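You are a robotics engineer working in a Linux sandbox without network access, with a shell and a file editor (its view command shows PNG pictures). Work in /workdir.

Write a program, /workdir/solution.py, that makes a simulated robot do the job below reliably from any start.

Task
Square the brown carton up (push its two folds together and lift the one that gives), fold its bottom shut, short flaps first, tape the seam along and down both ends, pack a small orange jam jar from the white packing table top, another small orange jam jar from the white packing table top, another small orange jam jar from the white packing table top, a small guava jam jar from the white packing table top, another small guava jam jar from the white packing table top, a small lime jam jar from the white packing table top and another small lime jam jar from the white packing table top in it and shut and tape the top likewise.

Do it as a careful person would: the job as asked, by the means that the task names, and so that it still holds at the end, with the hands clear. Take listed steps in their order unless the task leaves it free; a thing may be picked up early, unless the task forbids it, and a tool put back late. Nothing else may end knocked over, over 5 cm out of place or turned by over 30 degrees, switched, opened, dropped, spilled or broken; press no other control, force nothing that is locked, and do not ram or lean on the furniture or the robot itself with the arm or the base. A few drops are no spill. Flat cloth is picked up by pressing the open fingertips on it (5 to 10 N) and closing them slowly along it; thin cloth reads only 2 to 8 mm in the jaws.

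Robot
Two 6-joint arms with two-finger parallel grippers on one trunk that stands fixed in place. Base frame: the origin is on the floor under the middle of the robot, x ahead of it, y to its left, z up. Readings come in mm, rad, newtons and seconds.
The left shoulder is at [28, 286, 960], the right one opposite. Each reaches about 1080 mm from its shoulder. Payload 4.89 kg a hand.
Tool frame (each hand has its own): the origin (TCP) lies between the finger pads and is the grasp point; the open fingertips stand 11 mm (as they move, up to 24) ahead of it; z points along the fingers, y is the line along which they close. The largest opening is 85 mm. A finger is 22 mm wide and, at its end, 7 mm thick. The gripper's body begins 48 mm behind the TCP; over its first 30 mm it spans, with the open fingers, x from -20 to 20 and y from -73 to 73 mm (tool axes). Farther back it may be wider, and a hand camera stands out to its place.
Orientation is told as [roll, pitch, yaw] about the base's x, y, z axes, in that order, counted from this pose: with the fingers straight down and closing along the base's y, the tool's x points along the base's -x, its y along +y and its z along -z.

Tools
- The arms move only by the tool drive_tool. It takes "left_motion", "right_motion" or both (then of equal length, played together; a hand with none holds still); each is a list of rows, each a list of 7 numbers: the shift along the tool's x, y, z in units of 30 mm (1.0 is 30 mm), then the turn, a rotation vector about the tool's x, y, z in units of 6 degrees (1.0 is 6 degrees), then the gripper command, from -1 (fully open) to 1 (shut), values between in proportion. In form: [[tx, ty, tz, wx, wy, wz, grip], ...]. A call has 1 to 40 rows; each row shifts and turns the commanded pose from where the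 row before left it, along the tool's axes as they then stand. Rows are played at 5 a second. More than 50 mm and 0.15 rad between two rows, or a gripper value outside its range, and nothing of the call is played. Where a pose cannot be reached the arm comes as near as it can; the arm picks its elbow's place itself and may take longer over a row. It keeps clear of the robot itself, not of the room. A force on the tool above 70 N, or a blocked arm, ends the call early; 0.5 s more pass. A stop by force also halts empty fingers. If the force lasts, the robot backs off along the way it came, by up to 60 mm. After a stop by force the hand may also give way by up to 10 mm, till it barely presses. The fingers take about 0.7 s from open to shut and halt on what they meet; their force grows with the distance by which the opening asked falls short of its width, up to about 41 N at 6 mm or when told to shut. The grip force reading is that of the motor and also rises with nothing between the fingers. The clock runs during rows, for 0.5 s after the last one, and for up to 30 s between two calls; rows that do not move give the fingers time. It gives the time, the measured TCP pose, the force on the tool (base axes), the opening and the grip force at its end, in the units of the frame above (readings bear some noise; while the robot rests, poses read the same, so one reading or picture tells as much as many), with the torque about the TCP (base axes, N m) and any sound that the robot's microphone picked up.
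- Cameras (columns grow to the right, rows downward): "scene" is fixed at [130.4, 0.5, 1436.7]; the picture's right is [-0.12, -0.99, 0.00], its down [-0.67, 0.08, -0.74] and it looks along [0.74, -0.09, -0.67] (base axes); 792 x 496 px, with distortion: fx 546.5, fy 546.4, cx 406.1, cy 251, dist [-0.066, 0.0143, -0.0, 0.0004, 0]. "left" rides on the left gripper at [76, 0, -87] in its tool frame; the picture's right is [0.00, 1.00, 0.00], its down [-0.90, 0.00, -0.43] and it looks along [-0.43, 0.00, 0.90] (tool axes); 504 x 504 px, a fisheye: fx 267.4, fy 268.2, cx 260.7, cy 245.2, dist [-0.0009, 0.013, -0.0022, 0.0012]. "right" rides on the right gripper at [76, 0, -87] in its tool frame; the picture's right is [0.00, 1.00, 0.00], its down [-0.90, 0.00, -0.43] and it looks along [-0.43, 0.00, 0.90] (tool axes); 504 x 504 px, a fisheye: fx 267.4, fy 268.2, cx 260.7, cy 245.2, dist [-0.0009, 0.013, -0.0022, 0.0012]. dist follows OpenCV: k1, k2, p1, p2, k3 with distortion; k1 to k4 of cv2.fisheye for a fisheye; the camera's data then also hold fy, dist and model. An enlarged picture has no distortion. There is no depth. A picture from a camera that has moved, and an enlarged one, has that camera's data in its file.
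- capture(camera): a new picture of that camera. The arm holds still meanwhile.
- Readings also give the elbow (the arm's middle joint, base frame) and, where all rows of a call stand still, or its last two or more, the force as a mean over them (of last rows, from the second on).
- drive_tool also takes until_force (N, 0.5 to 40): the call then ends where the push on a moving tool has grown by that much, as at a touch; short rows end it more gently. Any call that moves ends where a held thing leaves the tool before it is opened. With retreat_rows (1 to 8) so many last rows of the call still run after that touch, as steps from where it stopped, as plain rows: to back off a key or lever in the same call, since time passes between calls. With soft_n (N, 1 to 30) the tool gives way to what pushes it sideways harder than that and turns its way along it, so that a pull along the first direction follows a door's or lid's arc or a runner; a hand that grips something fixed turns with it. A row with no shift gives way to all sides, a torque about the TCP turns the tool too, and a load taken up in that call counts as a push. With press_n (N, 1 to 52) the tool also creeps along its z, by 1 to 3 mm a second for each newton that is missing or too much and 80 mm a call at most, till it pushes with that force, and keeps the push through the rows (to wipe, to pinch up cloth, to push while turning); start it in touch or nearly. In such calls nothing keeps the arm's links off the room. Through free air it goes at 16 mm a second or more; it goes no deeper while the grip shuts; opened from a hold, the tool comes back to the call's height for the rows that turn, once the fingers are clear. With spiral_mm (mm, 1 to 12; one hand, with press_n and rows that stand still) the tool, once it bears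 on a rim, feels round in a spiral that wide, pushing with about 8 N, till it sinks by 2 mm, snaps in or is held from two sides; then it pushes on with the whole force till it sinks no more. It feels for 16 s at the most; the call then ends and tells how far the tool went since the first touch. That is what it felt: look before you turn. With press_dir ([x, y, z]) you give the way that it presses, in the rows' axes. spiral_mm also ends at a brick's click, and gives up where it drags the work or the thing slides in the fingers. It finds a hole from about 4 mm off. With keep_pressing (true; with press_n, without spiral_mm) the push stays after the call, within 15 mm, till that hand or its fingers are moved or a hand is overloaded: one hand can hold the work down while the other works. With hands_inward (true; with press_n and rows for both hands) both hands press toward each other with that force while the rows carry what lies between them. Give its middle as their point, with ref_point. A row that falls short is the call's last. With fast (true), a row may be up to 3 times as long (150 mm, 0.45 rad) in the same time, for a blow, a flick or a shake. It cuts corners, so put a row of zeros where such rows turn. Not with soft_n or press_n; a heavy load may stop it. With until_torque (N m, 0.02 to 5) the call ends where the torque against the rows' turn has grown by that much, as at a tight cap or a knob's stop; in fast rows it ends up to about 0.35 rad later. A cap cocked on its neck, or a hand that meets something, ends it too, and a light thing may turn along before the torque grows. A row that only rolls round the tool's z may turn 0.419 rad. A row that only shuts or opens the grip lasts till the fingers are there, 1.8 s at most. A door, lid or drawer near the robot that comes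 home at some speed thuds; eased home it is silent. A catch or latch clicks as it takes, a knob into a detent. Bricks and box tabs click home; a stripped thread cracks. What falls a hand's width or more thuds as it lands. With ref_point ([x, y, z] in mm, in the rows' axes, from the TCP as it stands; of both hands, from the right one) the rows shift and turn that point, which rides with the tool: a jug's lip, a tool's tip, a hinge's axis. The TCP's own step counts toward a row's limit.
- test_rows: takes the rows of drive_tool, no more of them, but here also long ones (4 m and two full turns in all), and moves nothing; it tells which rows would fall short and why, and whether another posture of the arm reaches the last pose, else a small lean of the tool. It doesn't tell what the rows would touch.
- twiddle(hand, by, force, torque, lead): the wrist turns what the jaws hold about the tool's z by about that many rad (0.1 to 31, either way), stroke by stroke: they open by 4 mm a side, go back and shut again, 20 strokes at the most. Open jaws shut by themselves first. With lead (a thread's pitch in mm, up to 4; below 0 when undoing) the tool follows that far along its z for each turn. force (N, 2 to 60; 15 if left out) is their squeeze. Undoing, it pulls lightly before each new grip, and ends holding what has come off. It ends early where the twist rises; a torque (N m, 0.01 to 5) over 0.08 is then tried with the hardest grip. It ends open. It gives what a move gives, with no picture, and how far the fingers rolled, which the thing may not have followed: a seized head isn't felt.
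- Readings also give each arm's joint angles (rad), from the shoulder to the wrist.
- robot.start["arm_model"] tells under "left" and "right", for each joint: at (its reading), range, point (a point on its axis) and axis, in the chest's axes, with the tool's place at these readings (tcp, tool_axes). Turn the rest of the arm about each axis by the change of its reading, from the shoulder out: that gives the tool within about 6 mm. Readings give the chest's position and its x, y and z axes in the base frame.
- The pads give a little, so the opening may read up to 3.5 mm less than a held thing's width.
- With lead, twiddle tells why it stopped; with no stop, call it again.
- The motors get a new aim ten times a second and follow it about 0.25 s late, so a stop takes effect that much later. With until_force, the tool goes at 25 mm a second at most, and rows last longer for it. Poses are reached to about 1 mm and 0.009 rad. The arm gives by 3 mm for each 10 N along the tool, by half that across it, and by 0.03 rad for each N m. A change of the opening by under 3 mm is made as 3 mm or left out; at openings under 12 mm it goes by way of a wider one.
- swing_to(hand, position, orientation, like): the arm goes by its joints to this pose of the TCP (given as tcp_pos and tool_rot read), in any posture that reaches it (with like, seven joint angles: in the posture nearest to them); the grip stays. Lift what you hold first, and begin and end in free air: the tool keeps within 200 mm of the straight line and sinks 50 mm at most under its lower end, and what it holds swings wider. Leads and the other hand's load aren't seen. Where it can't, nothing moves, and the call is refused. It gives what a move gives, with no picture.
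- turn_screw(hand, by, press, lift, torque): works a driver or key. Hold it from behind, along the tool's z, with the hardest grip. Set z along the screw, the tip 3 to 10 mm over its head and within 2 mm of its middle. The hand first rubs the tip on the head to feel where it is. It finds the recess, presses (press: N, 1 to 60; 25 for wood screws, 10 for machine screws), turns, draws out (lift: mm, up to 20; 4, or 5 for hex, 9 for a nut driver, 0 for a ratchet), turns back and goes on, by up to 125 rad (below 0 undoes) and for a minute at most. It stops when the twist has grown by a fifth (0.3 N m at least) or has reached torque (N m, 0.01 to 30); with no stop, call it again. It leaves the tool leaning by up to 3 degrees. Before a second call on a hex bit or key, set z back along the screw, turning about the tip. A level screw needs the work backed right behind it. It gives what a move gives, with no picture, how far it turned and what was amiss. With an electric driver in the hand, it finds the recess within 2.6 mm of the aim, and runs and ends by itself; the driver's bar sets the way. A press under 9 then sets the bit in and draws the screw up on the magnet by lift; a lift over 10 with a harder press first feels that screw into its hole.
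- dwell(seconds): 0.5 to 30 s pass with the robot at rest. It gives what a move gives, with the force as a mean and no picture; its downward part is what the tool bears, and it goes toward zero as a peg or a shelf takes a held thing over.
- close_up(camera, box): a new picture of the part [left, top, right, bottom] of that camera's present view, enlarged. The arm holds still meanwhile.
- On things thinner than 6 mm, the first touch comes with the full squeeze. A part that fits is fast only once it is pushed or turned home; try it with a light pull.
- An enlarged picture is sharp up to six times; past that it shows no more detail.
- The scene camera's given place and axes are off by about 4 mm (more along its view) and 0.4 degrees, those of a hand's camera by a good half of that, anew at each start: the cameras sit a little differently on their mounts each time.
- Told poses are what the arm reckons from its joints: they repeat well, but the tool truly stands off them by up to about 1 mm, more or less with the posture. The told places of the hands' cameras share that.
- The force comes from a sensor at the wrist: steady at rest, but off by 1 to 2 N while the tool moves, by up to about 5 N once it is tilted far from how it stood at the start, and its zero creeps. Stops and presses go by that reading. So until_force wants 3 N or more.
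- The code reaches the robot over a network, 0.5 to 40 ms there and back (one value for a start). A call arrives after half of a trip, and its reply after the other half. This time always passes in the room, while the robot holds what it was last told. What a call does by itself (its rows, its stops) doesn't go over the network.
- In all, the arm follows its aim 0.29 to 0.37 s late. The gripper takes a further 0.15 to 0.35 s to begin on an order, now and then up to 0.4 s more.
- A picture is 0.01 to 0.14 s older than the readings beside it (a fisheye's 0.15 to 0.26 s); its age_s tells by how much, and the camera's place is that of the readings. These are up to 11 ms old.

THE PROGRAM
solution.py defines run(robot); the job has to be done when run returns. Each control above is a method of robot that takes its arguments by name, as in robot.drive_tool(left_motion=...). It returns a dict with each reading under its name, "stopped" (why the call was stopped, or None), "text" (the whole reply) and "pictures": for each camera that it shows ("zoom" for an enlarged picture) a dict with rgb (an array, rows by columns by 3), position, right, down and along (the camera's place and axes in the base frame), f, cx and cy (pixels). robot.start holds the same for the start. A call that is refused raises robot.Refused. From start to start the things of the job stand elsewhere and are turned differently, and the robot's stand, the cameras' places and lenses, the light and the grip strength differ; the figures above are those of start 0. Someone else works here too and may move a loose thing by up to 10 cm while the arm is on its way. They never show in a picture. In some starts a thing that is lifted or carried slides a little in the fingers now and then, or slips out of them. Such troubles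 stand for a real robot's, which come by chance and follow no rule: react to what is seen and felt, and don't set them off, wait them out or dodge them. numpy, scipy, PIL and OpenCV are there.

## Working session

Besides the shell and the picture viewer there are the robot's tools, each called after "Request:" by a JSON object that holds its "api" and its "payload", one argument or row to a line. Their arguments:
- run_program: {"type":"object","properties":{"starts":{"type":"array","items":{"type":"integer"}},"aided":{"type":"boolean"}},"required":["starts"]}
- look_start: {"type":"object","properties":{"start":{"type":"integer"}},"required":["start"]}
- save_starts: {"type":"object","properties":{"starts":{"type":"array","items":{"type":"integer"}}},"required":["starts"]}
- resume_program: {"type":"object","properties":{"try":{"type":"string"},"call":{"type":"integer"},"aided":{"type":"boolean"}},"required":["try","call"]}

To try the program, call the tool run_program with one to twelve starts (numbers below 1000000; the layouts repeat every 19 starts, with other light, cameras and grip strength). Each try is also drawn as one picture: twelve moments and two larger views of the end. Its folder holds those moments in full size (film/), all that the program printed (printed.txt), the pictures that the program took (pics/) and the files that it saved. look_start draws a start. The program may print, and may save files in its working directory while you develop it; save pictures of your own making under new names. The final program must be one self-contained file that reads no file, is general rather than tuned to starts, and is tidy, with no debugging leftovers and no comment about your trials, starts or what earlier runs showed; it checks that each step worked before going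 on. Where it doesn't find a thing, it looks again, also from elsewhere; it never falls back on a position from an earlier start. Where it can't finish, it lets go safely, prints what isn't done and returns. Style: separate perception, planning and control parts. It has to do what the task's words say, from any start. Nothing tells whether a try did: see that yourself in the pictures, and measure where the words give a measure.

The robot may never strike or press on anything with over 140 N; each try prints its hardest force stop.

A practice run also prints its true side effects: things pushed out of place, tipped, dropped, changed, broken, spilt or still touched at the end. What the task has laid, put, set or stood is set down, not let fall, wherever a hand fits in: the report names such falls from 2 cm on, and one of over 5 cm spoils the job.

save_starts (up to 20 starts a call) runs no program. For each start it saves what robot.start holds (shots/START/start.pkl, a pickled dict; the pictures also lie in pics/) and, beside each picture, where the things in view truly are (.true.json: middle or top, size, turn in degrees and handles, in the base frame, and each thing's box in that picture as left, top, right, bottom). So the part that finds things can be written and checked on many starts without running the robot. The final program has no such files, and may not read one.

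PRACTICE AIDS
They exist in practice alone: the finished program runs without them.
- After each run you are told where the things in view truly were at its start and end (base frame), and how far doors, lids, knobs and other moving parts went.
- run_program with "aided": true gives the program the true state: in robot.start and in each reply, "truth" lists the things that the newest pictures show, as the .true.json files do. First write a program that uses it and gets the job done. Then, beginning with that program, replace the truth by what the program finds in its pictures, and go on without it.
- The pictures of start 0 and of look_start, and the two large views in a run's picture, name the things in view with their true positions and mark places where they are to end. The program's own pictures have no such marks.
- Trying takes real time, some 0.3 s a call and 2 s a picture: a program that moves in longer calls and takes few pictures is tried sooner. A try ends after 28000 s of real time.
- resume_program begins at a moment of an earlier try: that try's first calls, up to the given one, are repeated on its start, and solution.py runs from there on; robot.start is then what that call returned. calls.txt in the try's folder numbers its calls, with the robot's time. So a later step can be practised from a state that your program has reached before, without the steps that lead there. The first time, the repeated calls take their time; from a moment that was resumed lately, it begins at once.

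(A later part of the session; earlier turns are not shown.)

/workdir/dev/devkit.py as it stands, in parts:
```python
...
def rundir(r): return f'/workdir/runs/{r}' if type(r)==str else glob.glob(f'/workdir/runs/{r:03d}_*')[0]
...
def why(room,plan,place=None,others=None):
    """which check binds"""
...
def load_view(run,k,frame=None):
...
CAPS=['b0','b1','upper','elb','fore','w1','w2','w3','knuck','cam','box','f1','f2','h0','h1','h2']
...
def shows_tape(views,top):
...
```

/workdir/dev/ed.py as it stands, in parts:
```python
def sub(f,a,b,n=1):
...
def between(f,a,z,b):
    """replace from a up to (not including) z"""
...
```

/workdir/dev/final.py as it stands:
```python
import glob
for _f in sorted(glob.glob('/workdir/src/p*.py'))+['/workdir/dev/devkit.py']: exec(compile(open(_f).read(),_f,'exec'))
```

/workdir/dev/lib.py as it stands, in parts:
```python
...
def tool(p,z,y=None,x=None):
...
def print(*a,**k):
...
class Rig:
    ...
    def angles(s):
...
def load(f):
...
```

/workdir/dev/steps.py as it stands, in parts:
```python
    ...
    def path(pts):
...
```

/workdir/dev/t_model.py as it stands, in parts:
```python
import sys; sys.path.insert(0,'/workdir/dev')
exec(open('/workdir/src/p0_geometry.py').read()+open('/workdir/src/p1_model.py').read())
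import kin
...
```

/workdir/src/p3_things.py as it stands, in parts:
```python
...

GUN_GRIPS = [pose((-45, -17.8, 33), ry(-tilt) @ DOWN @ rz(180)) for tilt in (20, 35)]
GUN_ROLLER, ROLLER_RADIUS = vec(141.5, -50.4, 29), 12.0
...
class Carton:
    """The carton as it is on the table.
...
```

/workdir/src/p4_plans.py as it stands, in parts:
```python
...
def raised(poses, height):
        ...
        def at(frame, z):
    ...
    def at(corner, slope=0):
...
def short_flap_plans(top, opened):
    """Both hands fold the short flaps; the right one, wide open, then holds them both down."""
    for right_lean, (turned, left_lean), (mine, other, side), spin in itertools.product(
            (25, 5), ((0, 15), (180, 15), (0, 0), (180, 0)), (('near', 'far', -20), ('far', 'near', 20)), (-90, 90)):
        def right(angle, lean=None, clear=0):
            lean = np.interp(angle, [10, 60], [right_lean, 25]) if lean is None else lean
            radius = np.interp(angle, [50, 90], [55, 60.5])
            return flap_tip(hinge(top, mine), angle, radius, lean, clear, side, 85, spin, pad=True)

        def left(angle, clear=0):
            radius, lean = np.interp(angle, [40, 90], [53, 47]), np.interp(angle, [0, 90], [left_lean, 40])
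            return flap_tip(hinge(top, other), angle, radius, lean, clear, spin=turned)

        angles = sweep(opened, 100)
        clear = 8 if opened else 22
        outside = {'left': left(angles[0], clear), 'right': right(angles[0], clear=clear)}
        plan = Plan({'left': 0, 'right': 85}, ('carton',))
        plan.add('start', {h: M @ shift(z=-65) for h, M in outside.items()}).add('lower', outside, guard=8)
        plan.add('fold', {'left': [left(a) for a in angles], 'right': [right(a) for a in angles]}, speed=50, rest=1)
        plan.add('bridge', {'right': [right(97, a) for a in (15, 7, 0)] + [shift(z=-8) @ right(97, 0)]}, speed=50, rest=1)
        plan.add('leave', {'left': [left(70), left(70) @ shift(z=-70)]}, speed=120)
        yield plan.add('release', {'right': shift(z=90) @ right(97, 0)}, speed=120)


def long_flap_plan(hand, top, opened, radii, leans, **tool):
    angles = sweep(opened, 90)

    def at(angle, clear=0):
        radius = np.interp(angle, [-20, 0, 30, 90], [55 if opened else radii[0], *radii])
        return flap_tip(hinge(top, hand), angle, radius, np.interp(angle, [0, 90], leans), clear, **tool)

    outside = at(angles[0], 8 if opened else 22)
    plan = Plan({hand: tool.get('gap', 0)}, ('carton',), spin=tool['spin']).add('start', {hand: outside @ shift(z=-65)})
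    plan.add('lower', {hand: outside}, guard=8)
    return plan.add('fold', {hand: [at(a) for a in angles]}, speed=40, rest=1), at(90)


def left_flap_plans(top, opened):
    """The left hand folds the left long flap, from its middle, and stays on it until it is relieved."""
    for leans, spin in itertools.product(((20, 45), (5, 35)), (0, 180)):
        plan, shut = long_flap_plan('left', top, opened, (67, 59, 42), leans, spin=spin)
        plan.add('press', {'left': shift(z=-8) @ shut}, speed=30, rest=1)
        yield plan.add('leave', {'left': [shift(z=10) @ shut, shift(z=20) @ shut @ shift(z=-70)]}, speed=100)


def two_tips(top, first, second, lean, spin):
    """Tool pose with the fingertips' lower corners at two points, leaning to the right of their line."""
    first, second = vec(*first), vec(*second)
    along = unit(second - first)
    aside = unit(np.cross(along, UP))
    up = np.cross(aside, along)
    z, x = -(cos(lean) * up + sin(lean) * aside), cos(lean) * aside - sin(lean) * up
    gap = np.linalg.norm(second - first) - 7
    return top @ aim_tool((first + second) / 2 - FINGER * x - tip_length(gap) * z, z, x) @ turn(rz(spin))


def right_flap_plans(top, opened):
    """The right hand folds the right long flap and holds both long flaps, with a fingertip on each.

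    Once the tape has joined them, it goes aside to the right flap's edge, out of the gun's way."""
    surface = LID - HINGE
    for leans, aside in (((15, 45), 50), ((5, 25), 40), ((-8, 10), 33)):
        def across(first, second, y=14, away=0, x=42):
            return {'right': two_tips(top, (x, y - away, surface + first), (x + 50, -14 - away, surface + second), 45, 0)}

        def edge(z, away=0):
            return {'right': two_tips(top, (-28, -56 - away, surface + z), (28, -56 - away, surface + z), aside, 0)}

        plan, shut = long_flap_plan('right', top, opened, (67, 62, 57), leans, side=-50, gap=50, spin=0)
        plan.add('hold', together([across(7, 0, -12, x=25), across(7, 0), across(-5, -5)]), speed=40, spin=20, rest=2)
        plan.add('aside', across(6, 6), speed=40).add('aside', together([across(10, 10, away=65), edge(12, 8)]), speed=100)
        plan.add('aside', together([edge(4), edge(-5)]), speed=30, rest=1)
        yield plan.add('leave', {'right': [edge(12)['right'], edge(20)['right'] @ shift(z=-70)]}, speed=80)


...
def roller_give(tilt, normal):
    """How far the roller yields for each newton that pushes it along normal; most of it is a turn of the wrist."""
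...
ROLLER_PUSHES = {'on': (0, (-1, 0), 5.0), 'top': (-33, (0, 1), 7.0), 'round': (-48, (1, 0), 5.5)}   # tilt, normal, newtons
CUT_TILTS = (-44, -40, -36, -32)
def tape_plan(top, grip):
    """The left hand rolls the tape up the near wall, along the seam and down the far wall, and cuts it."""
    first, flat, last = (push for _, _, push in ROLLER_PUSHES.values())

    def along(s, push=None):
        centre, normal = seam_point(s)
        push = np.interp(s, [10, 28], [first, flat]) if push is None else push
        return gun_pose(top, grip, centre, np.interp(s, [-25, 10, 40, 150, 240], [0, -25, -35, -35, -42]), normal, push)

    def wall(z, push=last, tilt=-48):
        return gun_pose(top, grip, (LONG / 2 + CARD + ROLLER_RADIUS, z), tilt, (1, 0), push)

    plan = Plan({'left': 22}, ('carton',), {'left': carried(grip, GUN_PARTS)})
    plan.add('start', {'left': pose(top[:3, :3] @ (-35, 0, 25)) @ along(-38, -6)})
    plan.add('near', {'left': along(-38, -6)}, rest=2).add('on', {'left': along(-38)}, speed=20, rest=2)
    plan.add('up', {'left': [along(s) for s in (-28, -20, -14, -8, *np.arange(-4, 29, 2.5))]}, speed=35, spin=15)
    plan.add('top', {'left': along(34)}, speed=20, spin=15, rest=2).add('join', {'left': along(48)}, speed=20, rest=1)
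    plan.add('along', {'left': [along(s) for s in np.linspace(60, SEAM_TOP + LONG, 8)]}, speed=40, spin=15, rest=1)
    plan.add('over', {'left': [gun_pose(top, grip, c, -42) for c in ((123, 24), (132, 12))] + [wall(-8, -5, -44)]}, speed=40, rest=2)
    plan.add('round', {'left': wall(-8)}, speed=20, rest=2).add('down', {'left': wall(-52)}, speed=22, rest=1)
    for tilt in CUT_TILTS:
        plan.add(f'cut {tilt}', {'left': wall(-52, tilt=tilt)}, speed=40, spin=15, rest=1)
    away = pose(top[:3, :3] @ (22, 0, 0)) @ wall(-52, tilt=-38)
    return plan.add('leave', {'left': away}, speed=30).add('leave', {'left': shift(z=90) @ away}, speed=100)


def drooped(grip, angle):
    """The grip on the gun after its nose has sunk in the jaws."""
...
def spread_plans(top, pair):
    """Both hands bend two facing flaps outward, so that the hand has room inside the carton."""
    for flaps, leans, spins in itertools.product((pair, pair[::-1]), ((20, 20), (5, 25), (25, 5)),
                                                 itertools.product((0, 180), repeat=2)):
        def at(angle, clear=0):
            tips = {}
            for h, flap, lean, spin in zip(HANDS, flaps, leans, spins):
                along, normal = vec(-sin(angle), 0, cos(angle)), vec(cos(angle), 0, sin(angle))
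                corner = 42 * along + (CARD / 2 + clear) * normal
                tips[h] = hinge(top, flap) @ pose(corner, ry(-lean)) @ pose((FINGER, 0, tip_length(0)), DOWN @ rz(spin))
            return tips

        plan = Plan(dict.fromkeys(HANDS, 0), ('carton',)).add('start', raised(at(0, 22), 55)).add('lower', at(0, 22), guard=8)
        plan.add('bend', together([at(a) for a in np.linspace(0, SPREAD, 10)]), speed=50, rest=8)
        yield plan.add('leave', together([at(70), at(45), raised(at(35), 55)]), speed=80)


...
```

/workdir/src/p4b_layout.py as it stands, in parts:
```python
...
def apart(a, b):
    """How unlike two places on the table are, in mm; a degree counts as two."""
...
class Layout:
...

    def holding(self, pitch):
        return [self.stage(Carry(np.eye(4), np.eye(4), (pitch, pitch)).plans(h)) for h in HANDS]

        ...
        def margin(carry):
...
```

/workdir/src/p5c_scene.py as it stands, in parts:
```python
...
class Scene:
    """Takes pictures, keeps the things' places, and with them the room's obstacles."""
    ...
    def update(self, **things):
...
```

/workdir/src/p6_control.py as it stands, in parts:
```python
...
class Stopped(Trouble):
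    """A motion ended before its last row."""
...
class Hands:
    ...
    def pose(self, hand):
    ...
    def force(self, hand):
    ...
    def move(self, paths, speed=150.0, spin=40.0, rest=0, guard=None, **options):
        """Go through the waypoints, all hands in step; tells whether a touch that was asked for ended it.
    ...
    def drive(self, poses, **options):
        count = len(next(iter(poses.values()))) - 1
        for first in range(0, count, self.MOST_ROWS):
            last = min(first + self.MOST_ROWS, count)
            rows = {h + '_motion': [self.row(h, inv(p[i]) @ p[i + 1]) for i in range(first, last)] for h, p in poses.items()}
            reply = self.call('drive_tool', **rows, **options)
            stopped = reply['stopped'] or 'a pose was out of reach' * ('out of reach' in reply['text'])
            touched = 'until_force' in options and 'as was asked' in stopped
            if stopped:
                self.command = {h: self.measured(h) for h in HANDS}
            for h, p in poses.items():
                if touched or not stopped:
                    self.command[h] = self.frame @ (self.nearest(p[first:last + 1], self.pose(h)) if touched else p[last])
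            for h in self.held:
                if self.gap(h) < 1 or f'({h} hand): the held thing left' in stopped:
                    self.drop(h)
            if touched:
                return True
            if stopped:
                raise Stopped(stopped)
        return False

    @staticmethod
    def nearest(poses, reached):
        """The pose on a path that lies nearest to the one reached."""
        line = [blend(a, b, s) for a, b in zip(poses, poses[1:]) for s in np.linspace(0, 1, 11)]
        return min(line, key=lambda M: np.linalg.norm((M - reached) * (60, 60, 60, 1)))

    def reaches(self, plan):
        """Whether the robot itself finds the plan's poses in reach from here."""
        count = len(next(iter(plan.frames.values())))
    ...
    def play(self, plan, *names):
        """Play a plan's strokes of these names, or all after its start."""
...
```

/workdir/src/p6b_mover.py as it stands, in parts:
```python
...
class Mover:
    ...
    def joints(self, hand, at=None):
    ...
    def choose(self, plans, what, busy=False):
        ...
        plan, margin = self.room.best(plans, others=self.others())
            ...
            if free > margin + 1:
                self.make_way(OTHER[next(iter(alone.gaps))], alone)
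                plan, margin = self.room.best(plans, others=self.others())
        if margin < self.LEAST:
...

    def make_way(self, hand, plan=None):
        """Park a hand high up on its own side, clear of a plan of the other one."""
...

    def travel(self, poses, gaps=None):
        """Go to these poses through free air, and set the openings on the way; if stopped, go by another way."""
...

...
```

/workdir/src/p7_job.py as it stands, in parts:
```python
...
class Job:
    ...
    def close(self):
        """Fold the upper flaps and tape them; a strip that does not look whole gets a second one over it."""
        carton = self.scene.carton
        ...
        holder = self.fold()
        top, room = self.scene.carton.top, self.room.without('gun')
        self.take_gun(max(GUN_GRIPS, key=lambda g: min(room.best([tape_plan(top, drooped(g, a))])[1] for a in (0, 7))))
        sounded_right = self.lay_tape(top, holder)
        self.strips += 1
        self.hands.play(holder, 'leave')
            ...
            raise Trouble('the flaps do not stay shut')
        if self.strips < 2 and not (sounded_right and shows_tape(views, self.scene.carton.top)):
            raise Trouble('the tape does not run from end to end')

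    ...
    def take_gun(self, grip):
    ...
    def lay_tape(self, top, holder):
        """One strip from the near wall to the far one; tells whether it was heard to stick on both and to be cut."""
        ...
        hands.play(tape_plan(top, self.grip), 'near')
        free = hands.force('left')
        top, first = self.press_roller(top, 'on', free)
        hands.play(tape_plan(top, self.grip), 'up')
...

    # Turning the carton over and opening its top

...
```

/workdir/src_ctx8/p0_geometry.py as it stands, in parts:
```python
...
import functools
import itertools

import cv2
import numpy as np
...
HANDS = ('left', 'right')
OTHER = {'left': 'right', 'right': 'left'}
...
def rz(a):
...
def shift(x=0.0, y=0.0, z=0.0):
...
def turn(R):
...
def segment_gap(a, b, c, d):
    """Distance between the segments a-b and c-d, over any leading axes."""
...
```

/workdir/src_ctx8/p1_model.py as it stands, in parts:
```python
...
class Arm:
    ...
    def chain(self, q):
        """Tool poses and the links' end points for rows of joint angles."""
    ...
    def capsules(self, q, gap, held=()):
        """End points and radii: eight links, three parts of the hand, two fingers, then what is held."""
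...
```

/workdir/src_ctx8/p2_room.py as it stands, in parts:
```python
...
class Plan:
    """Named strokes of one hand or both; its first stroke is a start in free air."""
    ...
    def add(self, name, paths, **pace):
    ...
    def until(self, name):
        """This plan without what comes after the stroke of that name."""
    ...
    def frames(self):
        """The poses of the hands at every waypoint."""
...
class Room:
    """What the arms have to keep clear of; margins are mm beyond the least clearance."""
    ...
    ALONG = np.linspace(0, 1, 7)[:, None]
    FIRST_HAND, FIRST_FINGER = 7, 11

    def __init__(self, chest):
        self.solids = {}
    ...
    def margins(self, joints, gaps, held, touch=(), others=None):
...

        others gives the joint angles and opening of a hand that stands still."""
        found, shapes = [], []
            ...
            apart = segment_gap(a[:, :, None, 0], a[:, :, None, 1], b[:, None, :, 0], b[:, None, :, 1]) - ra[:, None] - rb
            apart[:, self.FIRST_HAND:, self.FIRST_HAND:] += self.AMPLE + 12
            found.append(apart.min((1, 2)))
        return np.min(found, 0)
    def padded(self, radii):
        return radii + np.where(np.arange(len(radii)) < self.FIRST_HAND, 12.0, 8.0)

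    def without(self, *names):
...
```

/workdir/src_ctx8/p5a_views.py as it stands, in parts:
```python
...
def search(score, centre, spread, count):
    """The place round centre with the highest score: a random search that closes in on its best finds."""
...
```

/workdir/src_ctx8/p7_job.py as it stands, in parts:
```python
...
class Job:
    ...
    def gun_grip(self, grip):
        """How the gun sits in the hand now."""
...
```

View /workdir/runs/050_start5/film.png

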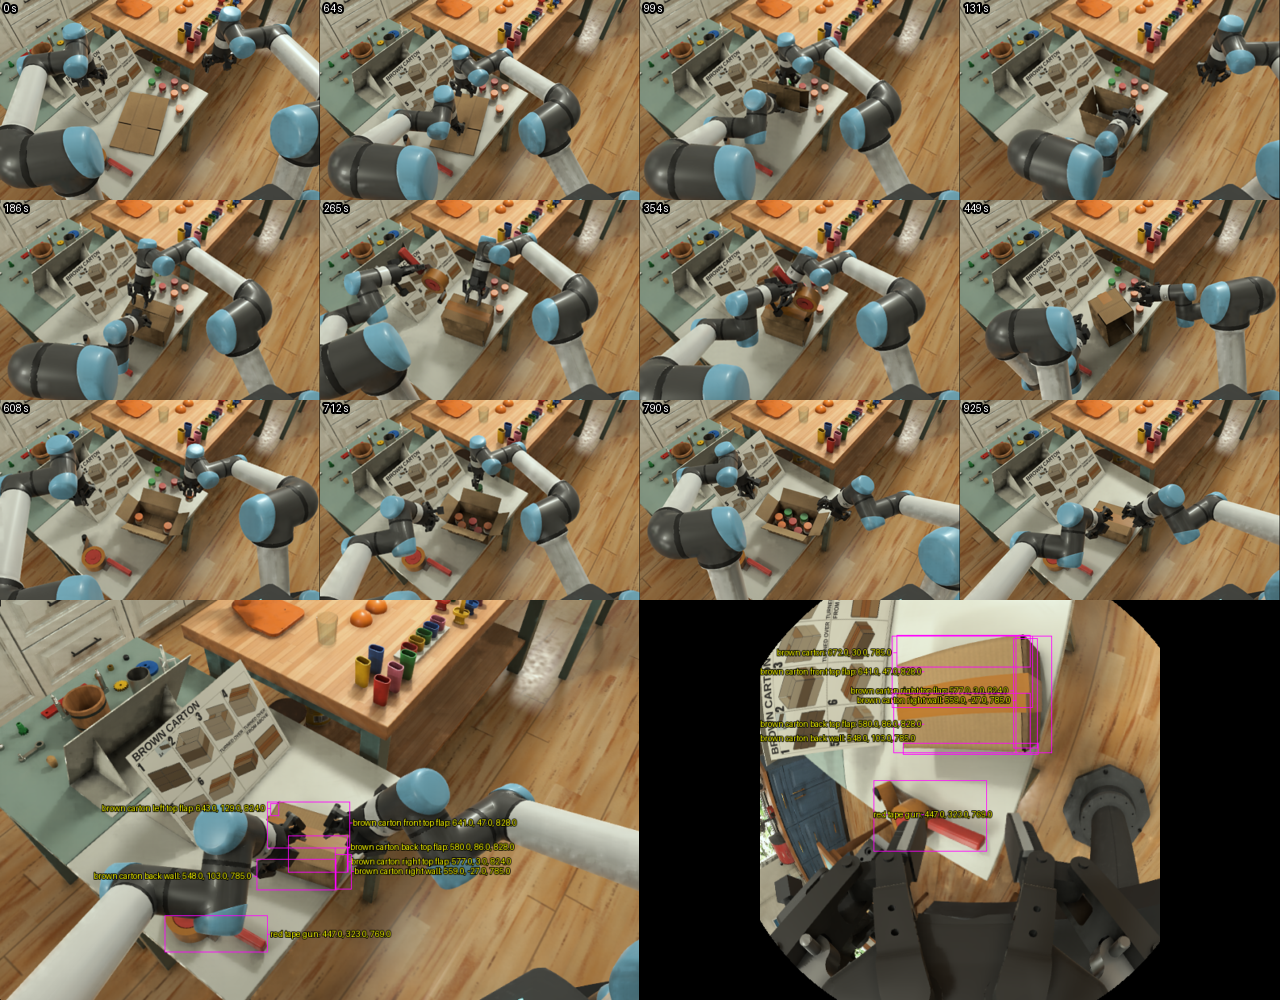

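```bash
cd /workdir && grep -E '^\[[0-9]+\] (near|on|up|top|join|along|over|round|down|cut)|gun in|RETRY' runs/050_start5/log.txt | sed -E 's/ R [-0-9,]+ f/ Rf/' | cut -c1-120; echo; sed -n '/== 13/,/fold the right/p' runs/050_start11/log.txt | grep -vE '^\[[0-9]+\]  ?(fold|bridge|leave)? [LR]' | cut -c1-190 | head -30
```

```text
[98] near L 416,-37,298 f0,-2,-3 g22 Rf-1,-3,16 g52 
   gun in hand True [-3.  -0.3  2.1] [ 0.1 11.8 -0.1]
[100] near L 418,-37,301 f0,-1,-4 g22 Rf-0,-3,16 g52 
[101] on L 414,-18,303 f1,-4,-4 g22 Rf-0,-2,15 g52 
[102] on L 413,-15,303 f2,-5,-4 g22 Rf-1,-2,15 g52 
[103] on L 413,-13,304 f2,-5,-4 g22 Rf-2,-1,16 g52 
[104] on L 412,-11,303 f1,-6,-4 g23 Rf-2,-1,15 g51 
[105] on L 412,-9,303 f2,-6,-4 g23 Rf-2,-1,15 g51 
[106] on L 411,-7,303 f2,-6,-4 g23 Rf-2,-1,15 g51 
[107] up L 383,109,347 f-0,-2,2 g23 Rf-2,-2,15 g51 heard: rip, rip, rip
[108] top L 380,120,344 f0,-1,2 g23 Rf-2,-1,14 g51 
[109] top L 380,120,344 f1,-2,4 g23 Rf-2,-1,14 g51 
[110] join L 375,139,341 f0,-2,4 g23 Rf-1,-1,14 g51 heard: rip
[114] along L 326,344,327 f0,-1,-4 g22 Rf-2,-2,16 g50 heard: rip, rip, rip, rip, rip
[115] over L 320,367,299 f1,-1,-3 g22 Rf-2,-2,15 g50 
[116] round L 320,364,299 f-0,-0,-3 g22 Rf-3,-2,15 g50 
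[117] round L 321,360,299 f-1,0,-3 g22 Rf-3,-3,16 g50 
[118] round L 322,357,300 f-1,3,-3 g22 Rf-2,-2,15 g50 
[119] round L 322,355,299 f-1,3,-3 g22 Rf-3,-3,15 g50 heard: rip
[120] round L 323,354,299 f-1,3,-3 g23 Rf-3,-3,15 g50 
[121] round L 323,351,300 f-1,3,-2 g23 Rf-3,-3,16 g50 
[122] down L 324,349,256 f-1,4,-2 g24 Rf-2,-3,15 g50 heard: rip, rip, snap
   gun in hand True [-4.7 -0.   0.7] [-0.2  9.5 -0.2]
RETRY the tape does not run from end to end ['close:203']
[163] near L 419,-32,298 f-0,-1,-4 g22 Rf-1,-2,15 g50 
   gun in hand True [-3.6 -0.5  2.8] [ 0.1 14.3  0. ]
[165] near L 423,-31,300 f-0,-1,-4 g22 Rf-2,-2,15 g50 
[166] on L 418,-13,303 f1,-5,-3 g22 Rf-1,-2,15 g50 
[167] on L 418,-11,303 f2,-6,-3 g22 Rf-2,-2,15 g50 
[168] on L 417,-10,303 f1,-6,-4 g22 Rf-2,-1,14 g50 
[169] on L 417,-8,303 f1,-6,-4 g23 Rf-2,-1,15 g50 
[170] on L 417,-7,303 f1,-6,-4 g23 Rf-2,-1,15 g50 
[171] on L 416,-6,303 f2,-6,-4 g23 Rf-2,-1,15 g50 
[172] up L 387,107,347 f1,-2,1 g23 Rf-2,-2,15 g50 heard: rip, rip, rip
[173] top L 384,119,344 f0,-1,2 g23 Rf-2,-2,15 g50 
[174] top L 385,119,344 f-1,-1,4 g23 Rf-1,-2,15 g50 
[175] join L 379,139,341 f0,-2,3 g23 Rf-2,-2,15 g50 heard: rip
[179] along L 327,342,327 f0,-1,-4 g22 Rf-3,-3,14 g50 heard: rip, rip, rip, rip, rip
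[180] over L 321,365,299 f0,-1,-3 g22 Rf-3,-2,14 g50 
[181] round L 322,362,299 f-0,-0,-4 g22 Rf-3,-3,14 g50 
[182] round L 323,359,299 f-1,2,-4 g22 Rf-3,-3,14 g50 
[183] round L 323,356,300 f-1,4,-4 g22 Rf-3,-3,14 g50 heard: rip
[184] down L 323,357,256 f-1,3,-3 g22 Rf-3,-3,14 g50 heard: rip
[185] cut -44 L 326,345,264 f-1,4,-3 g22 Rf-3,-3,14 g50 heard: snap
   gun in hand True [-2.9 -0.3  1.1] [-0.2  7.7 -0.4]
[471] near L 443,-42,230 f-1,-1,-4 g22 Rf-1,-3,16 g52 
   gun in hand True [-4.9 -0.4  1.8] [-0.2 16.4 -0.2]
[473] near L 446,-41,233 f-0,-1,-4 g22 Rf-1,-3,16 g52 
[474] on L 441,-23,237 f1,-6,-4 g22 Rf-1,-3,16 g52 heard: rip
[475] up L 409,88,280 f1,-3,1 g22 Rf-1,-2,16 g52 heard: snap, rip, rip, rip
[476] top L 405,99,277 f1,-2,3 g22 Rf-1,-2,15 g51 
[477] join L 399,119,274 f0,-2,4 g22 Rf-1,-2,15 g51 heard: rip
[481] along L 341,320,261 f-0,-1,4 g22 Rf-3,-2,15 g50 heard: rip, rip, rip, rip, rip
[482] over L 334,343,231 f-0,-0,-3 g22 Rf-3,-2,15 g50 
[483] round L 334,342,231 f-1,3,-3 g23 Rf-3,-3,16 g50 heard: rip
[484] round L 335,340,232 f-2,3,-3 g23 Rf-3,-3,15 g50 
[485] round L 336,338,232 f-1,3,-3 g24 Rf-3,-3,15 g50 
[486] round L 336,335,232 f-2,3,-4 g24 Rf-3,-2,15 g50 heard: rip
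[487] round L 337,333,232 f-2,4,-3 g24 Rf-3,-3,15 g50 
[488] round L 337,332,232 f-2,4,-2 g24 Rf-3,-2,15 g50 
[489] down L 337,332,189 f-2,6,0 g24 Rf-3,-3,15 g50 heard: snap
   gun in hand True [-4.2 -0.4 -1.9] [0.3 2.8 0.1]

== 13 fold the top shut and tape it @call 368 t=679
   plan fold the short flaps pair 14
   stayed v103 True q0.54 d4.0
[374] lower L 346,304,98 f-0,-1,1 g0 R 458,-19,106 f-0,-2,-1 g85 
   carton v104 q0.81 [400.9 113.8 106. ] moved [-0.  -0.5  0. ] c88.8 [ 97.   97.  -46.3 -54. ] | err [-2.6 -2.1  0.1] max 4.1 btf=-50 ftf=-51 ltf=102 rtf=103
   jars v104 0->0 seen 
RETRY there is no room to fold the left flap ['close:192', 'fold:214', 'begin:68', 'choose:30']
   carton v107 q0.85 [0.85, 0.82, 0.71, 0.58, 0.65] [399.9 113.4 105.9] moved [-0.   1.1 -0.1] c89.4 [ 96.9  98.8 -44.  -52.8] | err [-2.7 -1.1  0.1] max 3.7 btf=-50 ftf=-51 ltf=59 rtf=59
   plan fold the short flaps pair 14
   stayed v110 True q0.56 d2.8
[390] lower L 347,299,114 f-0,-1,1 g0 R 457,-15,123 f0,-1,-1 g85 
   carton v111 q0.82 [399.9 113.8 105.9] moved [ 0.3 -0.1  0. ] c88.5 [ 97.   97.  -44.2 -52.9] | err [-2.3 -1.2  0.1] max 3.4 btf=-50 ftf=-51 ltf=102 rtf=103
   jars v111 0->0 seen 
RETRY there is no room to fold the left flap ['close:192', 'fold:214', 'begin:68', 'choose:30']
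   carton v114 q0.82 [0.82, 0.81, 0.73, 0.6, 0.59] [399.6 113.3 105.8] moved [-0.3  0.4 -0.1] c89.5 [ 98.5 100.  -43.  -52.1] | err [-2.6 -0.7  0.1] max 3.6 btf=-50 ftf=-51 ltf=60 rtf=60
   plan fold the short flaps pair 14
   stayed v117 True q0.51 d5.3
[406] lower L 347,298,115 f0,0,1 g0 R 457,-15,124 f-0,-1,-1 g85 
   carton v118 q0.81 [399.4 113.6 105.9] moved [0.3 0.1 0.1] c88.5 [ 97.   97.  -43.2 -52.5] | err [-2.3 -0.7  0.1] max 3.2 ftf=-51 ltf=102 rtf=103
   jars v118 0->0 seen 
   plan fold the left flap l table 79
[414] lower L 247,70,118 f-0,-1,1 g0 
[416] press L 355,101,114 f-1,2,18 g0 
[417] release L 355,101,114 f-2,2,18 g0 R 418,118,180 f1,-1,-1 g85 
   plan fold the right flap r table 78
```

```bash
cd /workdir && export OMP_NUM_THREADS=1 OPENBLAS_NUM_THREADS=1; sed -n '/== 1/,/RETRY/p' runs/050_start13/log.txt | cut -c1-150 | tail -8; cat > /tmp/t.py <<'EOF'
import sys; sys.path.insert(0,'/workdir/dev')
from final import *
def room_of(run,k):
    m=load_view(run,k).meta; room=Room(inv(m['frame'])@shift(0,0,960)); sc=Scene.__new__(Scene); sc.room=room
    sc.update(leaflet=m['leaflet'],gun=m['gun'],jars=m['jars'],carton=Carton(**m['carton'])); return room,sc,m
open('/workdir/dev/devkit.py','a').write('''
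def room_of(run,k):
    m=load_view(run,k).meta; room=Room(inv(m['frame'])@shift(0,0,960)); sc=Scene.__new__(Scene); sc.room=room
    sc.update(leaflet=m['leaflet'],gun=m['gun'],jars=m['jars'],carton=Carton(**m['carton'])); return room,sc,m
''')
room,sc,m=room_of('050_start11',112)
J={h:(room.arms[h].joints([m['tools'][h]])[0][0],85) for h in HANDS}
for p in left_flap_plans(sc.carton.top,53):
    A=room.arms; q=A['left'].joints(p.frames['left'])[0]; a,ra=A['left'].capsules(q,0); b,rb=A['right'].capsules(J['right'][0][None],85); ra,rb=room.padded(ra),room.padded(rb)
    d=segment_gap(a[:, :, None, 0], a[:, :, None, 1], b[:, None, :, 0], b[:, None, :, 1]) - ra[:, None] - rb; d[:,7:,7:]+=27; k=np.unravel_index(d.argmin(),d.shape)
    print(why(room,p),room.margin(p,others=J).round(1),k[0],len(q),CAPS[k[1]],CAPS[k[2]])
for run in ('050_start13','050_start16'):
    k=len(glob.glob(rundir(run)+'/v_*.npz'))-1; room,sc,m=room_of(run,k); arm=room.arms['right']
    for a in (.2,-.1,-.4,-.7):
        q=vec(a,0,1.7,1.7,1.57,0); M=arm.chain(q[None])[0][0]; print(run,a,M[:3,3],why(room,Plan({'right':85}).add('start',{'right':M})))
    print({h:(m['tools'][h][:3,3],room.arms[h].joints([m['tools'][h]])[0][0]) for h in HANDS})
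for run in ('050_start5','050_start11'):
  for f in sorted(glob.glob(rundir(run)+'/v_*.npz')):
    m=np.load(f,allow_pickle=True)['meta'].item()
    if m['cam']=='left' and m['gun'] is not None and abs(m['tools']['left'][2,3]-112)<14 and np.linalg.norm(m['tools']['left'][:2,3]-m['gun'][:2,3])<130: print(run,f[-7:-4],np.degrees(np.arccos(-m['tools']['left'][2,2])).round(0),end='; ')
EOF
python /tmp/t.py; echo; head -c 600 runs/050_start5/calls.txt; ls runs/050_start5 | grep -v '^[vc]_'
```

```text
   plan slide the carton l gun 41
[16]  L 246,178,117 f-0,-0,0 g60 R 471,180,121 f-0,-1,-1 g60 
   stayed v11 True q0.80 d1.7
[21] lower L 247,178,36 f-0,0,0 g60 R 471,179,39 f-1,-0,0 g60 
[22] press L 247,178,28 f-2,-1,9 g62 R 471,180,30 f-1,-1,8 g61 
[23] slide L 244,169,28 f0,1,8 g61 R 467,192,30 f1,-4,9 g61 
[24] leave L 243,168,79 f-0,0,-1 g60 R 467,193,84 f0,-0,-1 g59 stopped in row 3 (right hand): the held thing left the tool; the commanded pose is now 
RETRY stopped in row 3 (right hand): the held thing left the tool; the commanded pose is now the measured one ['square:138', 'slide_clear:161', 'move:
l table 79 -12.6 15 22 knuck cam
l lim6 -28 -28.4 11 22 cam w2
l table 78 -24.1 16 22 knuck cam
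l lim6 -28 -34.4 11 22 cam w2
050_start13 0.2 [206.1 301.9 352.3] r self 98
050_start13 -0.1 [349.9 349.4 352.3] r self 98
050_start13 -0.4 [501.4 352.2 352.3] r self 98
050_start13 -0.7 [646.9 310.2 352.3] r self 98
{'left': (array([354.8, 178. , 330.2]), array([ 0.9,  0.6,  1.2,  2.2,  1.3, -0.5])), 'right': (array([237.2, 324.5, 388.1]), array([ 0.1,  0. ,  1.6,  1.6,  1.6, -0.4]))}
050_start16 0.2 [257.7 251.5 352.6] r self 98
050_start16 -0.1 [401.6 298.8 352.6] r self 98
050_start16 -0.4 [553.1 301.5 352.6] r self 98
050_start16 -0.7 [698.5 259.4 352.6] r self 98
{'left': (array([346.5, 167.3, 325.8]), array([ 0.8,  0.5,  1.4,  2.4,  1.3, -0.4])), 'right': (array([265.8, 271.3, 369.3]), array([ 0.2,  0. ,  1.6,  1.6,  1.6, -0. ]))}
050_start5 014 0.0; 050_start5 028 20.0; 050_start5 031 41.0; 050_start5 038 20.0; 050_start5 105 20.0; 050_start5 108 39.0; 050_start11 022 0.0; 050_start11 036 20.0; 050_start11 039 25.0; 050_start11 120 35.0; 050_start11 123 36.0; 
1 1.5 s drive_tool
2 4.1 s drive_tool
3 4.1 s capture
4 4.3 s capture
5 23.0 s drive_tool
6 23.0 s capture
7 23.2 s capture
8 33.1 s drive_tool
9 33.2 s capture
10 33.3 s capture
11 42.2 s drive_tool
12 42.2 s test_rows
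13 43.7 s drive_tool
14 46.4 s drive_tool
15 48.0 s drive_tool
16 63.2 s drive_tool
17 63.3 s test_rows
18 63.3 s capture
19 63.5 s capture
20 63.6 s capture
21 65.6 s drive_tool
22 67.0 s drive_tool
23 68.3 s drive_tool
24 69.6 s drive_tool
25 71.8 s drive_tool
26 71.8 s capture
27 72.0 s capture
28 75.8 s drive_tool
29 75.8 s test_rows
30 75.8 s capture
31 76.0 s capture
32 7calls.txt
film
film.png
log.txt
pics
printed.txt
solution.py
steps.pkl
```

```bash
cd /workdir && sed -n '/== 2/,$p' runs/050_start16/log.txt | cut -c1-230 | head -14; grep -B3 '== 2' runs/050_start16/log.txt | cut -c1-120| head -2
```

```text
== 2 stand the carton bottom up @call 47 t=113
[48]  L 339,169,313 f-21,2,-27 g30 R 268,253,370 f21,-2,25 g30 right hand OOR: row 11 (row 11: the arm would meet the other arm; short by 10.0 mm and 0.017 rad)
[49]  L 349,170,326 f-3,-9,-11 g30 R 262,274,376 f3,10,9 g30 right hand OOR: row 5 (row 5: the arm would meet the other arm; short by 37.0 mm and 0.017 rad)
[50]  L 349,169,330 f0,-11,-2 g30 R 282,267,393 f0,11,0 g30 right hand OOR: row 1 (row 1: the arm would meet the other arm; short by 14.0 mm and 0.017 rad)
RETRY there is no free way for the arms ['stand:171', 'approach:122', 'begin:68', 'choose:27']
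[52]  L 344,174,329 f-0,1,-1 g30 R 531,108,287 f-0,0,-1 g30 
   carton v21 q0.93 [398.5 181.5  21.7] moved [-0.1  0.5 -0. ] c84.5 [ 0.3  0.3 -9.3 -0.6] | err [-0.9 -0.4 -0.1] max 1.6 bw=95 lw=85 rw=85
[55]  L 334,173,319 f-29,5,-22 g30 R 271,251,364 f28,-3,20 g30 right hand OOR: row 11 (row 11: the arm would meet the other arm; short by 10.0 mm and 0.017 rad)
[56]  R 270,293,406 f0,1,-0 g30 right hand OOR: row 4 (row 4: the arm would meet the other arm; short by 38.0 mm and 0.017 rad)
[57]  R 273,284,415 f0,0,-0 g30 right hand OOR: row 5 (row 5: the arm would meet the other arm; short by 26.0 mm and 0.017 rad)
RETRY there is no free way for the arms ['stand:171', 'approach:122', 'begin:68', 'choose:27']
[59]  L 346,172,331 f-1,1,-2 g30 R 531,106,293 f-0,0,-1 g30 
   carton v24 q0.93 [398.5 181.3  21.7] moved [-0.1 -0.2 -0. ] c84.5 [ 0.5  0.4 -9.4 -0.4] | err [-0.9 -0.4  0. ] max 1.7 bw=95 lw=85 rw=85
[62]  L 336,169,314 f-21,3,-28 g30 R 266,251,370 f20,-2,27 g30 right hand OOR: row 11 (row 11: the arm would meet the other arm; short by 9.0 mm and 0.017 rad)
[44] leave L 237,117,97 f-1,1,-1 g30 R 538,237,201 f0,1,-1 g30 
[45]  L 348,172,329 f-0,0,-1 g30 R 532,105,292 f-0,0,-1 g30 
```

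```bash
cd /workdir && export OMP_NUM_THREADS=1 OPENBLAS_NUM_THREADS=1; cat > /tmp/t.py <<'EOF'
import sys; sys.path.insert(0,'/workdir/dev')
from final import *
room,sc,m=room_of('050_start11',112); A=room.arms
def pair(P,gaps,held={}):
    S={}
    for h in HANDS: S[h]=A[h].capsules(A[h].joints(P[h])[0],gaps[h],held.get(h,()))
    (a,ra),(b,rb)=S['left'],S['right']
    d=(segment_gap(a[:, :, None, 0], a[:, :, None, 1], b[:, None, :, 0], b[:, None, :, 1]) - ra[:, None] - rb)[:,7:,7:]; k=np.unravel_index(d.argmin(),d.shape)
    return f'{d.min():.0f}:{CAPS[k[1]+7]}/{CAPS[k[2]+7]}'
top=sc.carton.top
for opened in (0,52):
    S=list(short_flap_plans(top,opened)); Ls=list(left_flap_plans(top,opened)); R=list(right_flap_plans(top,opened))
    print('short',[pair(p.frames,p.gaps) for p in S[:8]])
    for p in S[:4]: print(' left|short',[pair({'left':l.frames['left'],'right':p.until('bridge').frames['right'][-1:]},{'left':0,'right':85}) for l in Ls])
    for l in Ls: print(' right|left',[pair({'left':l.until('press').frames['left'][-1:],'right':r.until('hold').frames['right']},{'left':0,'right':50}) for r in R])
for g in GUN_GRIPS:
  for a in (0,8,16):
    t=tape_plan(top,drooped(g,a)); print(' tape|hold',pair({'left':t.until('join').frames['left'],'right':R[0].until('hold').frames['right'][-1:]},{'left':22,'right':50},t.held),[pair({'left':t.frames['left'],'right':r.frames['right'][-3:-2]},{'left':22,'right':50},t.held) for r in R])
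for pr in SPREAD_PAIRS: print('spread',[pair(p.frames,p.gaps) for p in list(spread_plans(top,pr))[:12]])
EOF
python /tmp/t.py
```

```text
short ['3:f1/knuck', '3:f1/knuck', '3:f2/knuck', '3:f2/knuck', '3:f2/knuck', '3:f2/knuck', '3:f1/knuck', '3:f1/knuck']
 left|short ['10:f2/box', '-9:cam/w3', '1:box/w3', '-38:cam/w3']
 left|short ['-23:knuck/cam', '-23:knuck/cam', '-34:knuck/cam', '-38:cam/w3']
 left|short ['-23:knuck/cam', '-23:knuck/cam', '-34:knuck/cam', '-38:cam/w3']
 left|short ['10:f1/box', '-9:cam/w3', '1:box/w3', '-38:cam/w3']
 right|left ['25:f1/f1', '25:f1/f1', '25:f1/f1']
 right|left ['25:f2/f1', '25:f2/f1', '25:f2/f1']
 right|left ['24:f1/f1', '24:f1/f1', '24:f1/f1']
 right|left ['24:f2/f1', '24:f2/f1', '17:cam/box']
short ['3:f1/knuck', '3:f1/knuck', '3:f2/knuck', '3:f2/knuck', '3:f2/knuck', '3:f2/knuck', '3:f1/knuck', '3:f1/knuck']
 left|short ['10:f2/box', '-8:cam/w3', '1:box/w3', '-39:cam/w3']
 left|short ['-23:knuck/cam', '-23:knuck/cam', '-34:knuck/cam', '-39:cam/w3']
 left|short ['-23:knuck/cam', '-23:knuck/cam', '-34:knuck/cam', '-39:cam/w3']
 left|short ['10:f1/box', '-8:cam/w3', '1:box/w3', '-39:cam/w3']
 right|left ['25:f1/f1', '25:f1/f1', '25:f1/f1']
 right|left ['25:f2/f1', '25:f2/f1', '25:f2/f1']
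 right|left ['24:f1/f1', '24:f1/f1', '24:f1/f1']
 right|left ['24:f2/f1', '24:f2/f1', '17:cam/box']
 tape|hold 21:h2/knuck ['22:h2/f2', '17:h1/box', '3:h1/box']
 tape|hold 21:h2/knuck ['22:h2/f2', '17:h1/box', '3:h1/box']
 tape|hold 21:h2/knuck ['22:h2/f2', '17:h1/box', '3:h1/box']
 tape|hold 21:h2/knuck ['22:h2/f2', '17:h1/box', '3:h1/box']
 tape|hold 21:h2/knuck ['22:h2/f2', '17:h1/box', '3:h1/box']
 tape|hold 21:h2/knuck ['22:h2/f2', '17:h1/box', '3:h1/box']
spread ['113:box/box', '75:box/cam', '75:cam/box', '33:cam/cam', '92:box/box', '57:box/cam', '48:cam/box', '15:cam/cam', '92:box/box', '48:box/cam', '57:cam/box', '15:cam/cam']
spread ['43:box/box', '8:box/cam', '8:cam/box', '-37:cam/cam', '22:box/box', '-9:box/cam', '-21:cam/box', '-23:cam/cam', '22:box/box', '-21:box/cam', '-9:cam/box', '-23:cam/cam']
```

```bash
cd /workdir && cat > /tmp/e4.py <<'EOF'
import sys; sys.path.insert(0,'/workdir/dev')
from ed import *
f='src/p2_room.py'
sub(f,'''            apart[:, self.FIRST_HAND:, self.FIRST_HAND:] += self.AMPLE + 12
''','''            if 'hand' in touch:
                hands = apart[:, self.FIRST_HAND:, self.FIRST_HAND:]
                hands[:] = 6 * (hands + 2 * self.HAND_PAD)
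''')
sub(f,"    FIRST_HAND, FIRST_FINGER = 7, 11\n","    FIRST_HAND, FIRST_FINGER = 7, 11\n    LINK_PAD, HAND_PAD = 12.0, 8.0\n")
sub(f,"self.FIRST_HAND, 12.0, 8.0)","self.FIRST_HAND, self.LINK_PAD, self.HAND_PAD)")
sub(f,'''        others gives the joint angles''','''        With 'hand' in touch, the hands may come within a few mm of each other.
        others gives the joint angles''')
f='src/p4_plans.py'
sub(f,'''(mine, other, side), spin in itertools.product(
            (25, 5), ((0, 15), (180, 15), (0, 0), (180, 0)), (('near', 'far', -20), ('far', 'near', 20)), (-90, 90)):''','''(mine, other, side, spin) in itertools.product(
            (25, 5), ((0, 15), (180, 15), (0, 0), (180, 0)), (('near', 'far', -20, -90), ('far', 'near', 20, 90))):''')
sub(f,"Plan({'left': 0, 'right': 85}, ('carton',))","Plan({'left': 0, 'right': 85}, ('carton', 'hand'))")
sub(f,"('carton',), spin=tool['spin'])","('carton', 'hand'))")
sub(f,'''    for leans, spin in itertools.product(((20, 45), (5, 35)), (0, 180)):
        plan, shut = long_flap_plan('left', top, opened, (67, 59, 42), leans, spin=spin)''','''    for leans in ((20, 45), (12, 41), (5, 37)):
        plan, shut = long_flap_plan('left', top, opened, (67, 59, 42), leans)''')
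sub(f,"side=-50, gap=50, spin=0)","side=-50, gap=50)")
sub(f,"def two_tips(top, first, second, lean, spin):","def two_tips(top, first, second, lean):")
sub(f,"z, z, x) @ turn(rz(spin))\n\n\ndef right_flap","z, z, x)\n\n\ndef right_flap")
sub(f,"surface + second), 45, 0)}","surface + second), 45)}")
sub(f,"surface + z), aside, 0)}","surface + z), aside)}")
sub(f,"Plan({'left': 22}, ('carton',),","Plan({'left': 22}, ('carton', 'hand'),")
sub(f,"Plan(dict.fromkeys(HANDS, 0), ('carton',)).add('start', raised(at(0, 22), 55)).add(","Plan(dict.fromkeys(HANDS, 0), ('carton',)).add('start', raised(at(0, 22), 55)).add(")
sub(f,"along(-38","along(-33",0)
sub(f,"for s in (-28, -20, -14, -8,","for s in (-26, -20, -14, -8,")
sub('src/p3_things.py',"for tilt in (20, 35)]","for tilt in (35, 20)]       # the firmer one first")
f='src/p6_control.py'
between(f,"            if touched:\n                return True","    @staticmethod","""            if touched:
                return True
            if 'the held thing left' in stopped:
                done = first + int(re.search(r'row (\\d+)', stopped)[1])
                return self.move({h: p[done:] for h, p in poses.items()}, 240, 42, **options)
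            if stopped:
                raise Stopped(stopped)
        return False

""")
sub('src/p0_geometry.py','import itertools\n','import itertools\nimport re\n')
f='src/p6b_mover.py'
sub(f,"                self.make_way(OTHER[next(iter(alone.gaps))], alone)\n","                self.make_way(alone)\n")
between(f,"    def make_way(","    def travel",'''    def parking(self, hand):
        """Poses high up on the hand's own side, from the inmost one outward, and their joint angles."""
        stands = np.array([(a, 0.0, 1.7, 1.7, 1.57, self.joints(hand)[5] / 2) for a in (0.2, -0.1, -0.4, -0.7)])
        return list(zip(self.room.arms[hand].chain(stands)[0], stands))

    def make_way(self, plan):
        """Park the hand that has no part in this plan clear of it; if the other one bars its way, that goes first."""
        (working,) = plan.gaps
        idle = OTHER[working]
        parked, _ = max(self.parking(idle), key=lambda p: min(self.room.margin(plan, others={idle: (p[1], 85)}), 40))
        try:
            self.travel({idle: parked})
        except Stopped:
            self.travel({working: self.parking(working)[1][0]})
            self.travel({idle: parked})

''')
f='src/p7_job.py'
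between(f,"        top, room = self.scene.carton.top","        self.strips += 1","""        top = self.scene.carton.top
        self.take_gun(self.layout.gun_grip(top))
        sounded_right = self.lay_tape(top, holder)
""")
sub(f,"""        if self.strips < 2 and not (sounded_right and shows_tape(views, self.scene.carton.top)):""",
"""        if self.strips < 3 and not shows_tape(views, self.scene.carton.top) or self.strips < 2 and not sounded_right:""")
sub(f,"a strip that does not look whole gets a second one over it","a strip that does not look or sound whole gets another over it")
between(f,"        free = hands.force('left')\n        top, first","    # Turning","""        free, hands.heard = hands.force('left'), ''
        inward = self.press_roller(top, 'on', free)
        hands.play(tape_plan(inward @ top, self.grip), 'up')
        began = hands.heard.count('rip') > 1
        top = self.press_roller(inward @ top, 'top', free) @ top
        hands.play(tape_plan(inward @ top, self.grip), 'join')
        hands.play(holder, 'aside')
        hands.play(tape_plan(top, self.grip), 'along', 'over')
        hands.heard = ''
        plan = tape_plan(self.press_roller(top, 'round', hands.force('left')) @ top, self.grip)
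        hands.play(plan, 'down')
        for tilt in CUT_TILTS:
            if 'snap' not in hands.heard:
                hands.play(plan, f'cut {tilt}')
        hands.play(plan, 'leave')
        return began and 'rip' in hands.heard and 'snap' in hands.heard

    def press_roller(self, top, stroke, free):
        \"\"\"Set the roller's push on one face right by feel; returns the shift of top with which the plans give that push.

        The push grows until the tape is heard to stick, but not once the gun begins to pry the jaws open.\"\"\"
        hands, (tilt, normal, wanted) = self.hands, ROLLER_PUSHES[stroke]
        outward, gap, depth, most = top[:3, :3] @ (normal[0], 0, normal[1]), hands.gap('left'), 0.0, wanted + 1.5
        for attempt in range(self.TRIES + 1):
            hands.play(tape_plan(pose(-depth * outward) @ top, self.grip), stroke)
            lack, stuck = wanted - (hands.force('left') - free) @ outward, 'rip' in hands.heard
            if not stuck and lack < 0.6:
                lack += most - wanted
            if attempt == self.TRIES or lack > -1.5 and (lack < 0.6 + 0.5 * stuck or hands.gap('left') > gap + 1):
                break
            depth += np.clip(lack * (roller_give(tilt, normal) @ normal), -4, 4)
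        return pose(-depth * outward)

""")
f='src/p4b_layout.py'
sub(f,'''    def holding(''','''    def gun_grip(self, top):
        """The firmest grip on the gun that leaves room to tape, also if the gun sinks in the jaws."""
        room = self.room.without('gun')
        return max(GUN_GRIPS, key=lambda grip: min(6, *[room.margin(tape_plan(top, drooped(grip, a))) for a in (0, 7)]))

    def holding(''')
EOF
python /tmp/e4.py; export OMP_NUM_THREADS=1 OPENBLAS_NUM_THREADS=1; cat dev/t_lay.py | cut -c1-220; (python dev/t_lay.py sbtf $(seq 0 9) > /tmp/a.txt &  python dev/t_lay.py sbtf $(seq 10 18) > /tmp/b.txt; wait); cat /tmp/a.txt /tmp/b.txt | cut -c1-200
```

```text
import sys,time; sys.path.insert(0,'/workdir/dev')
from final import *
def d(M): return 'None' if M is None else f'({M[0,3]:.0f},{M[1,3]:.0f},{heading(M):.0f})'
for s in map(int,sys.argv[2:]):
    F,room,gun,flat,jars=truth_room(s); L=Layout(room); o=f'{s} flat{d(flat)}'; t=time.time()
    def lap():
        global t
        r=f'[{time.time()-t:.0f}s]'; t=time.time(); return r
    q,m=L.squaring_place(flat); o+=f' square{d(q)} {m:.0f} {lap()}'
    if 'b' in sys.argv[1] and q is not None: b,m=L.bottom_place(Carton(q@shift(115),None,85).lying,85); o+=f' bottom{d(b)} {m:.0f} {lap()}'
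    if 't' in sys.argv[1]: tp,m=L.top_place(); o+=f' top{d(tp)} {m:.0f} {lap()}'
    if 'f' in sys.argv[1] and b is not None and tp is not None:
        p,pitch=b,0
        for i in range(5):
            c=L.turning(p,pitch,tp)
            if c is None: o+=' NONE'; break
            p,pitch=c.goal,c.pitches[1]; o+=f' ->{d(p)}{pitch} {L.carrying(c)[1]:.0f}'
            if abs(pitch)==180 and apart(p,tp)<5: break
        o+=lap()
    builtins.print(o,flush=True)
0 flat(307,171,5) square(306,160,-30) 4 [1s] bottom(370,108,85) 11 [1s] top(310,108,95) 9 [1s] ->(430,141,70)90 8 ->(310,108,95)180 4[2s]
1 flat(309,147,-3) square(290,145,0) 5 [1s] bottom(280,138,105) 15 [0s] top(280,138,105) 9 [1s] ->(370,141,70)90 16 ->(370,141,70)180 4 ->(280,138,105)180 6[8s]
2 flat(328,116,1) square(302,160,-30) 4 [1s] bottom(430,128,95) 15 [1s] top(430,118,105) 8 [1s] ->(430,141,70)90 20 ->(430,118,105)180 8[4s]
3 flat(307,247,-1) square(298,205,-24) 9 [1s] bottom(430,108,85) 15 [1s] top(370,108,95) 9 [1s] ->(400,141,70)90 13 ->(370,108,95)180 6[7s]
4 flat(314,109,-7) square(290,190,-30) 0 [3s] bottom(430,108,95) 12 [0s] top(370,118,105) 8 [1s] ->(400,141,70)90 20 ->(370,118,105)180 6[3s]
5 flat(313,159,23) square(290,160,18) 7 [1s] bottom(400,128,95) 15 [1s] top(400,118,105) 9 [1s] ->(370,141,70)90 29 ->(400,118,105)180 5[8s]
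6 flat(342,183,19) square(302,160,6) 6 [1s] bottom(370,108,95) 11 [0s] top(400,108,95) 8 [1s] ->(430,141,70)90 6 ->(430,141,70)180 3 ->(400,108,95)180 8[2s]
7 flat(310,241,-12) square(298,205,-30) -5 [1s] bottom(250,108,95) 12 [2s] top(370,128,95) 7 [1s] ->(400,141,70)0 27 ->(400,141,70)90 22 ->(370,128,95)180 8[7s]
8 flat(305,183,0) square(302,175,6) 6 [1s] bottom(310,132,150) 13 [0s] top(310,195,140) 4 [33s] ->(280,143,115)-90 3 ->(280,143,115)-180 5 ->(310,195,140)-180 8[4s]
9 flat(336,135,-8) square(306,145,-6) 9 [1s] bottom(430,138,105) 15 [0s] top(430,138,105) 9 [0s] ->(430,141,70)0 41 ->(430,141,70)90 19 ->(430,138,105)180 8[2s]
10 flat(332,184,-6) square(302,160,0) 5 [1s] bottom(460,128,95) 11 [1s] top(430,118,105) 9 [2s] ->(430,141,70)90 20 ->(430,141,70)180 4 ->(430,118,105)180 11[5s]
11 flat(344,128,-4) square(310,115,-6) 10 [1s] bottom(430,138,105) 15 [0s] top(400,118,105) 8 [1s] ->(430,141,70)0 41 ->(430,141,70)90 19 ->(400,118,105)180 8[3s]
12 flat(314,106,10) square(294,100,-6) 5 [1s] bottom(340,138,105) 15 [0s] top(340,118,105) 9 [1s] ->(370,141,70)90 20 ->(340,118,105)180 6[2s]
13 flat(302,186,0) square(298,190,6) 5 [1s] bottom(310,144,130) 14 [2s] top(280,195,140) -3 [12s] ->(280,143,115)-90 18 ->(280,143,115)-180 5 ->(280,195,140)-180 2[116s]
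14 flat(310,161,-4) square(282,160,0) -1 [2s] bottom(370,138,105) 15 [0s] top(370,118,105) 8 [1s] ->(400,141,70)90 32 ->(370,118,105)180 6[2s]
15 flat(312,110,24) square(312,110,24) 7 [1s] bottom(430,138,105) 14 [0s] top(430,118,105) 9 [2s] ->(430,141,70)90 19 ->(430,118,105)180 8[5s]
16 flat(324,198,-9) square(302,130,24) 5 [1s] bottom(310,132,150) 15 [0s] top(310,157,150) 8 [2s] ->(310,143,115)-90 12 ->(310,143,115)-180 5 ->(310,157,150)-180 5[6s]
17 flat(309,203,-2) square(306,115,-12) 6 [1s] bottom(400,108,85) 15 [1s] top(370,108,95) 8 [1s] ->(400,108,85)90 5 ->(370,108,95)180 4[1s]
18 flat(313,177,-26) square(286,85,18) 4 [3s] bottom(280,132,150) 3 [7s] top(280,195,140) 7 [8s] ->(280,143,115)-90 4 ->(280,195,140)-180 5[4s]
```

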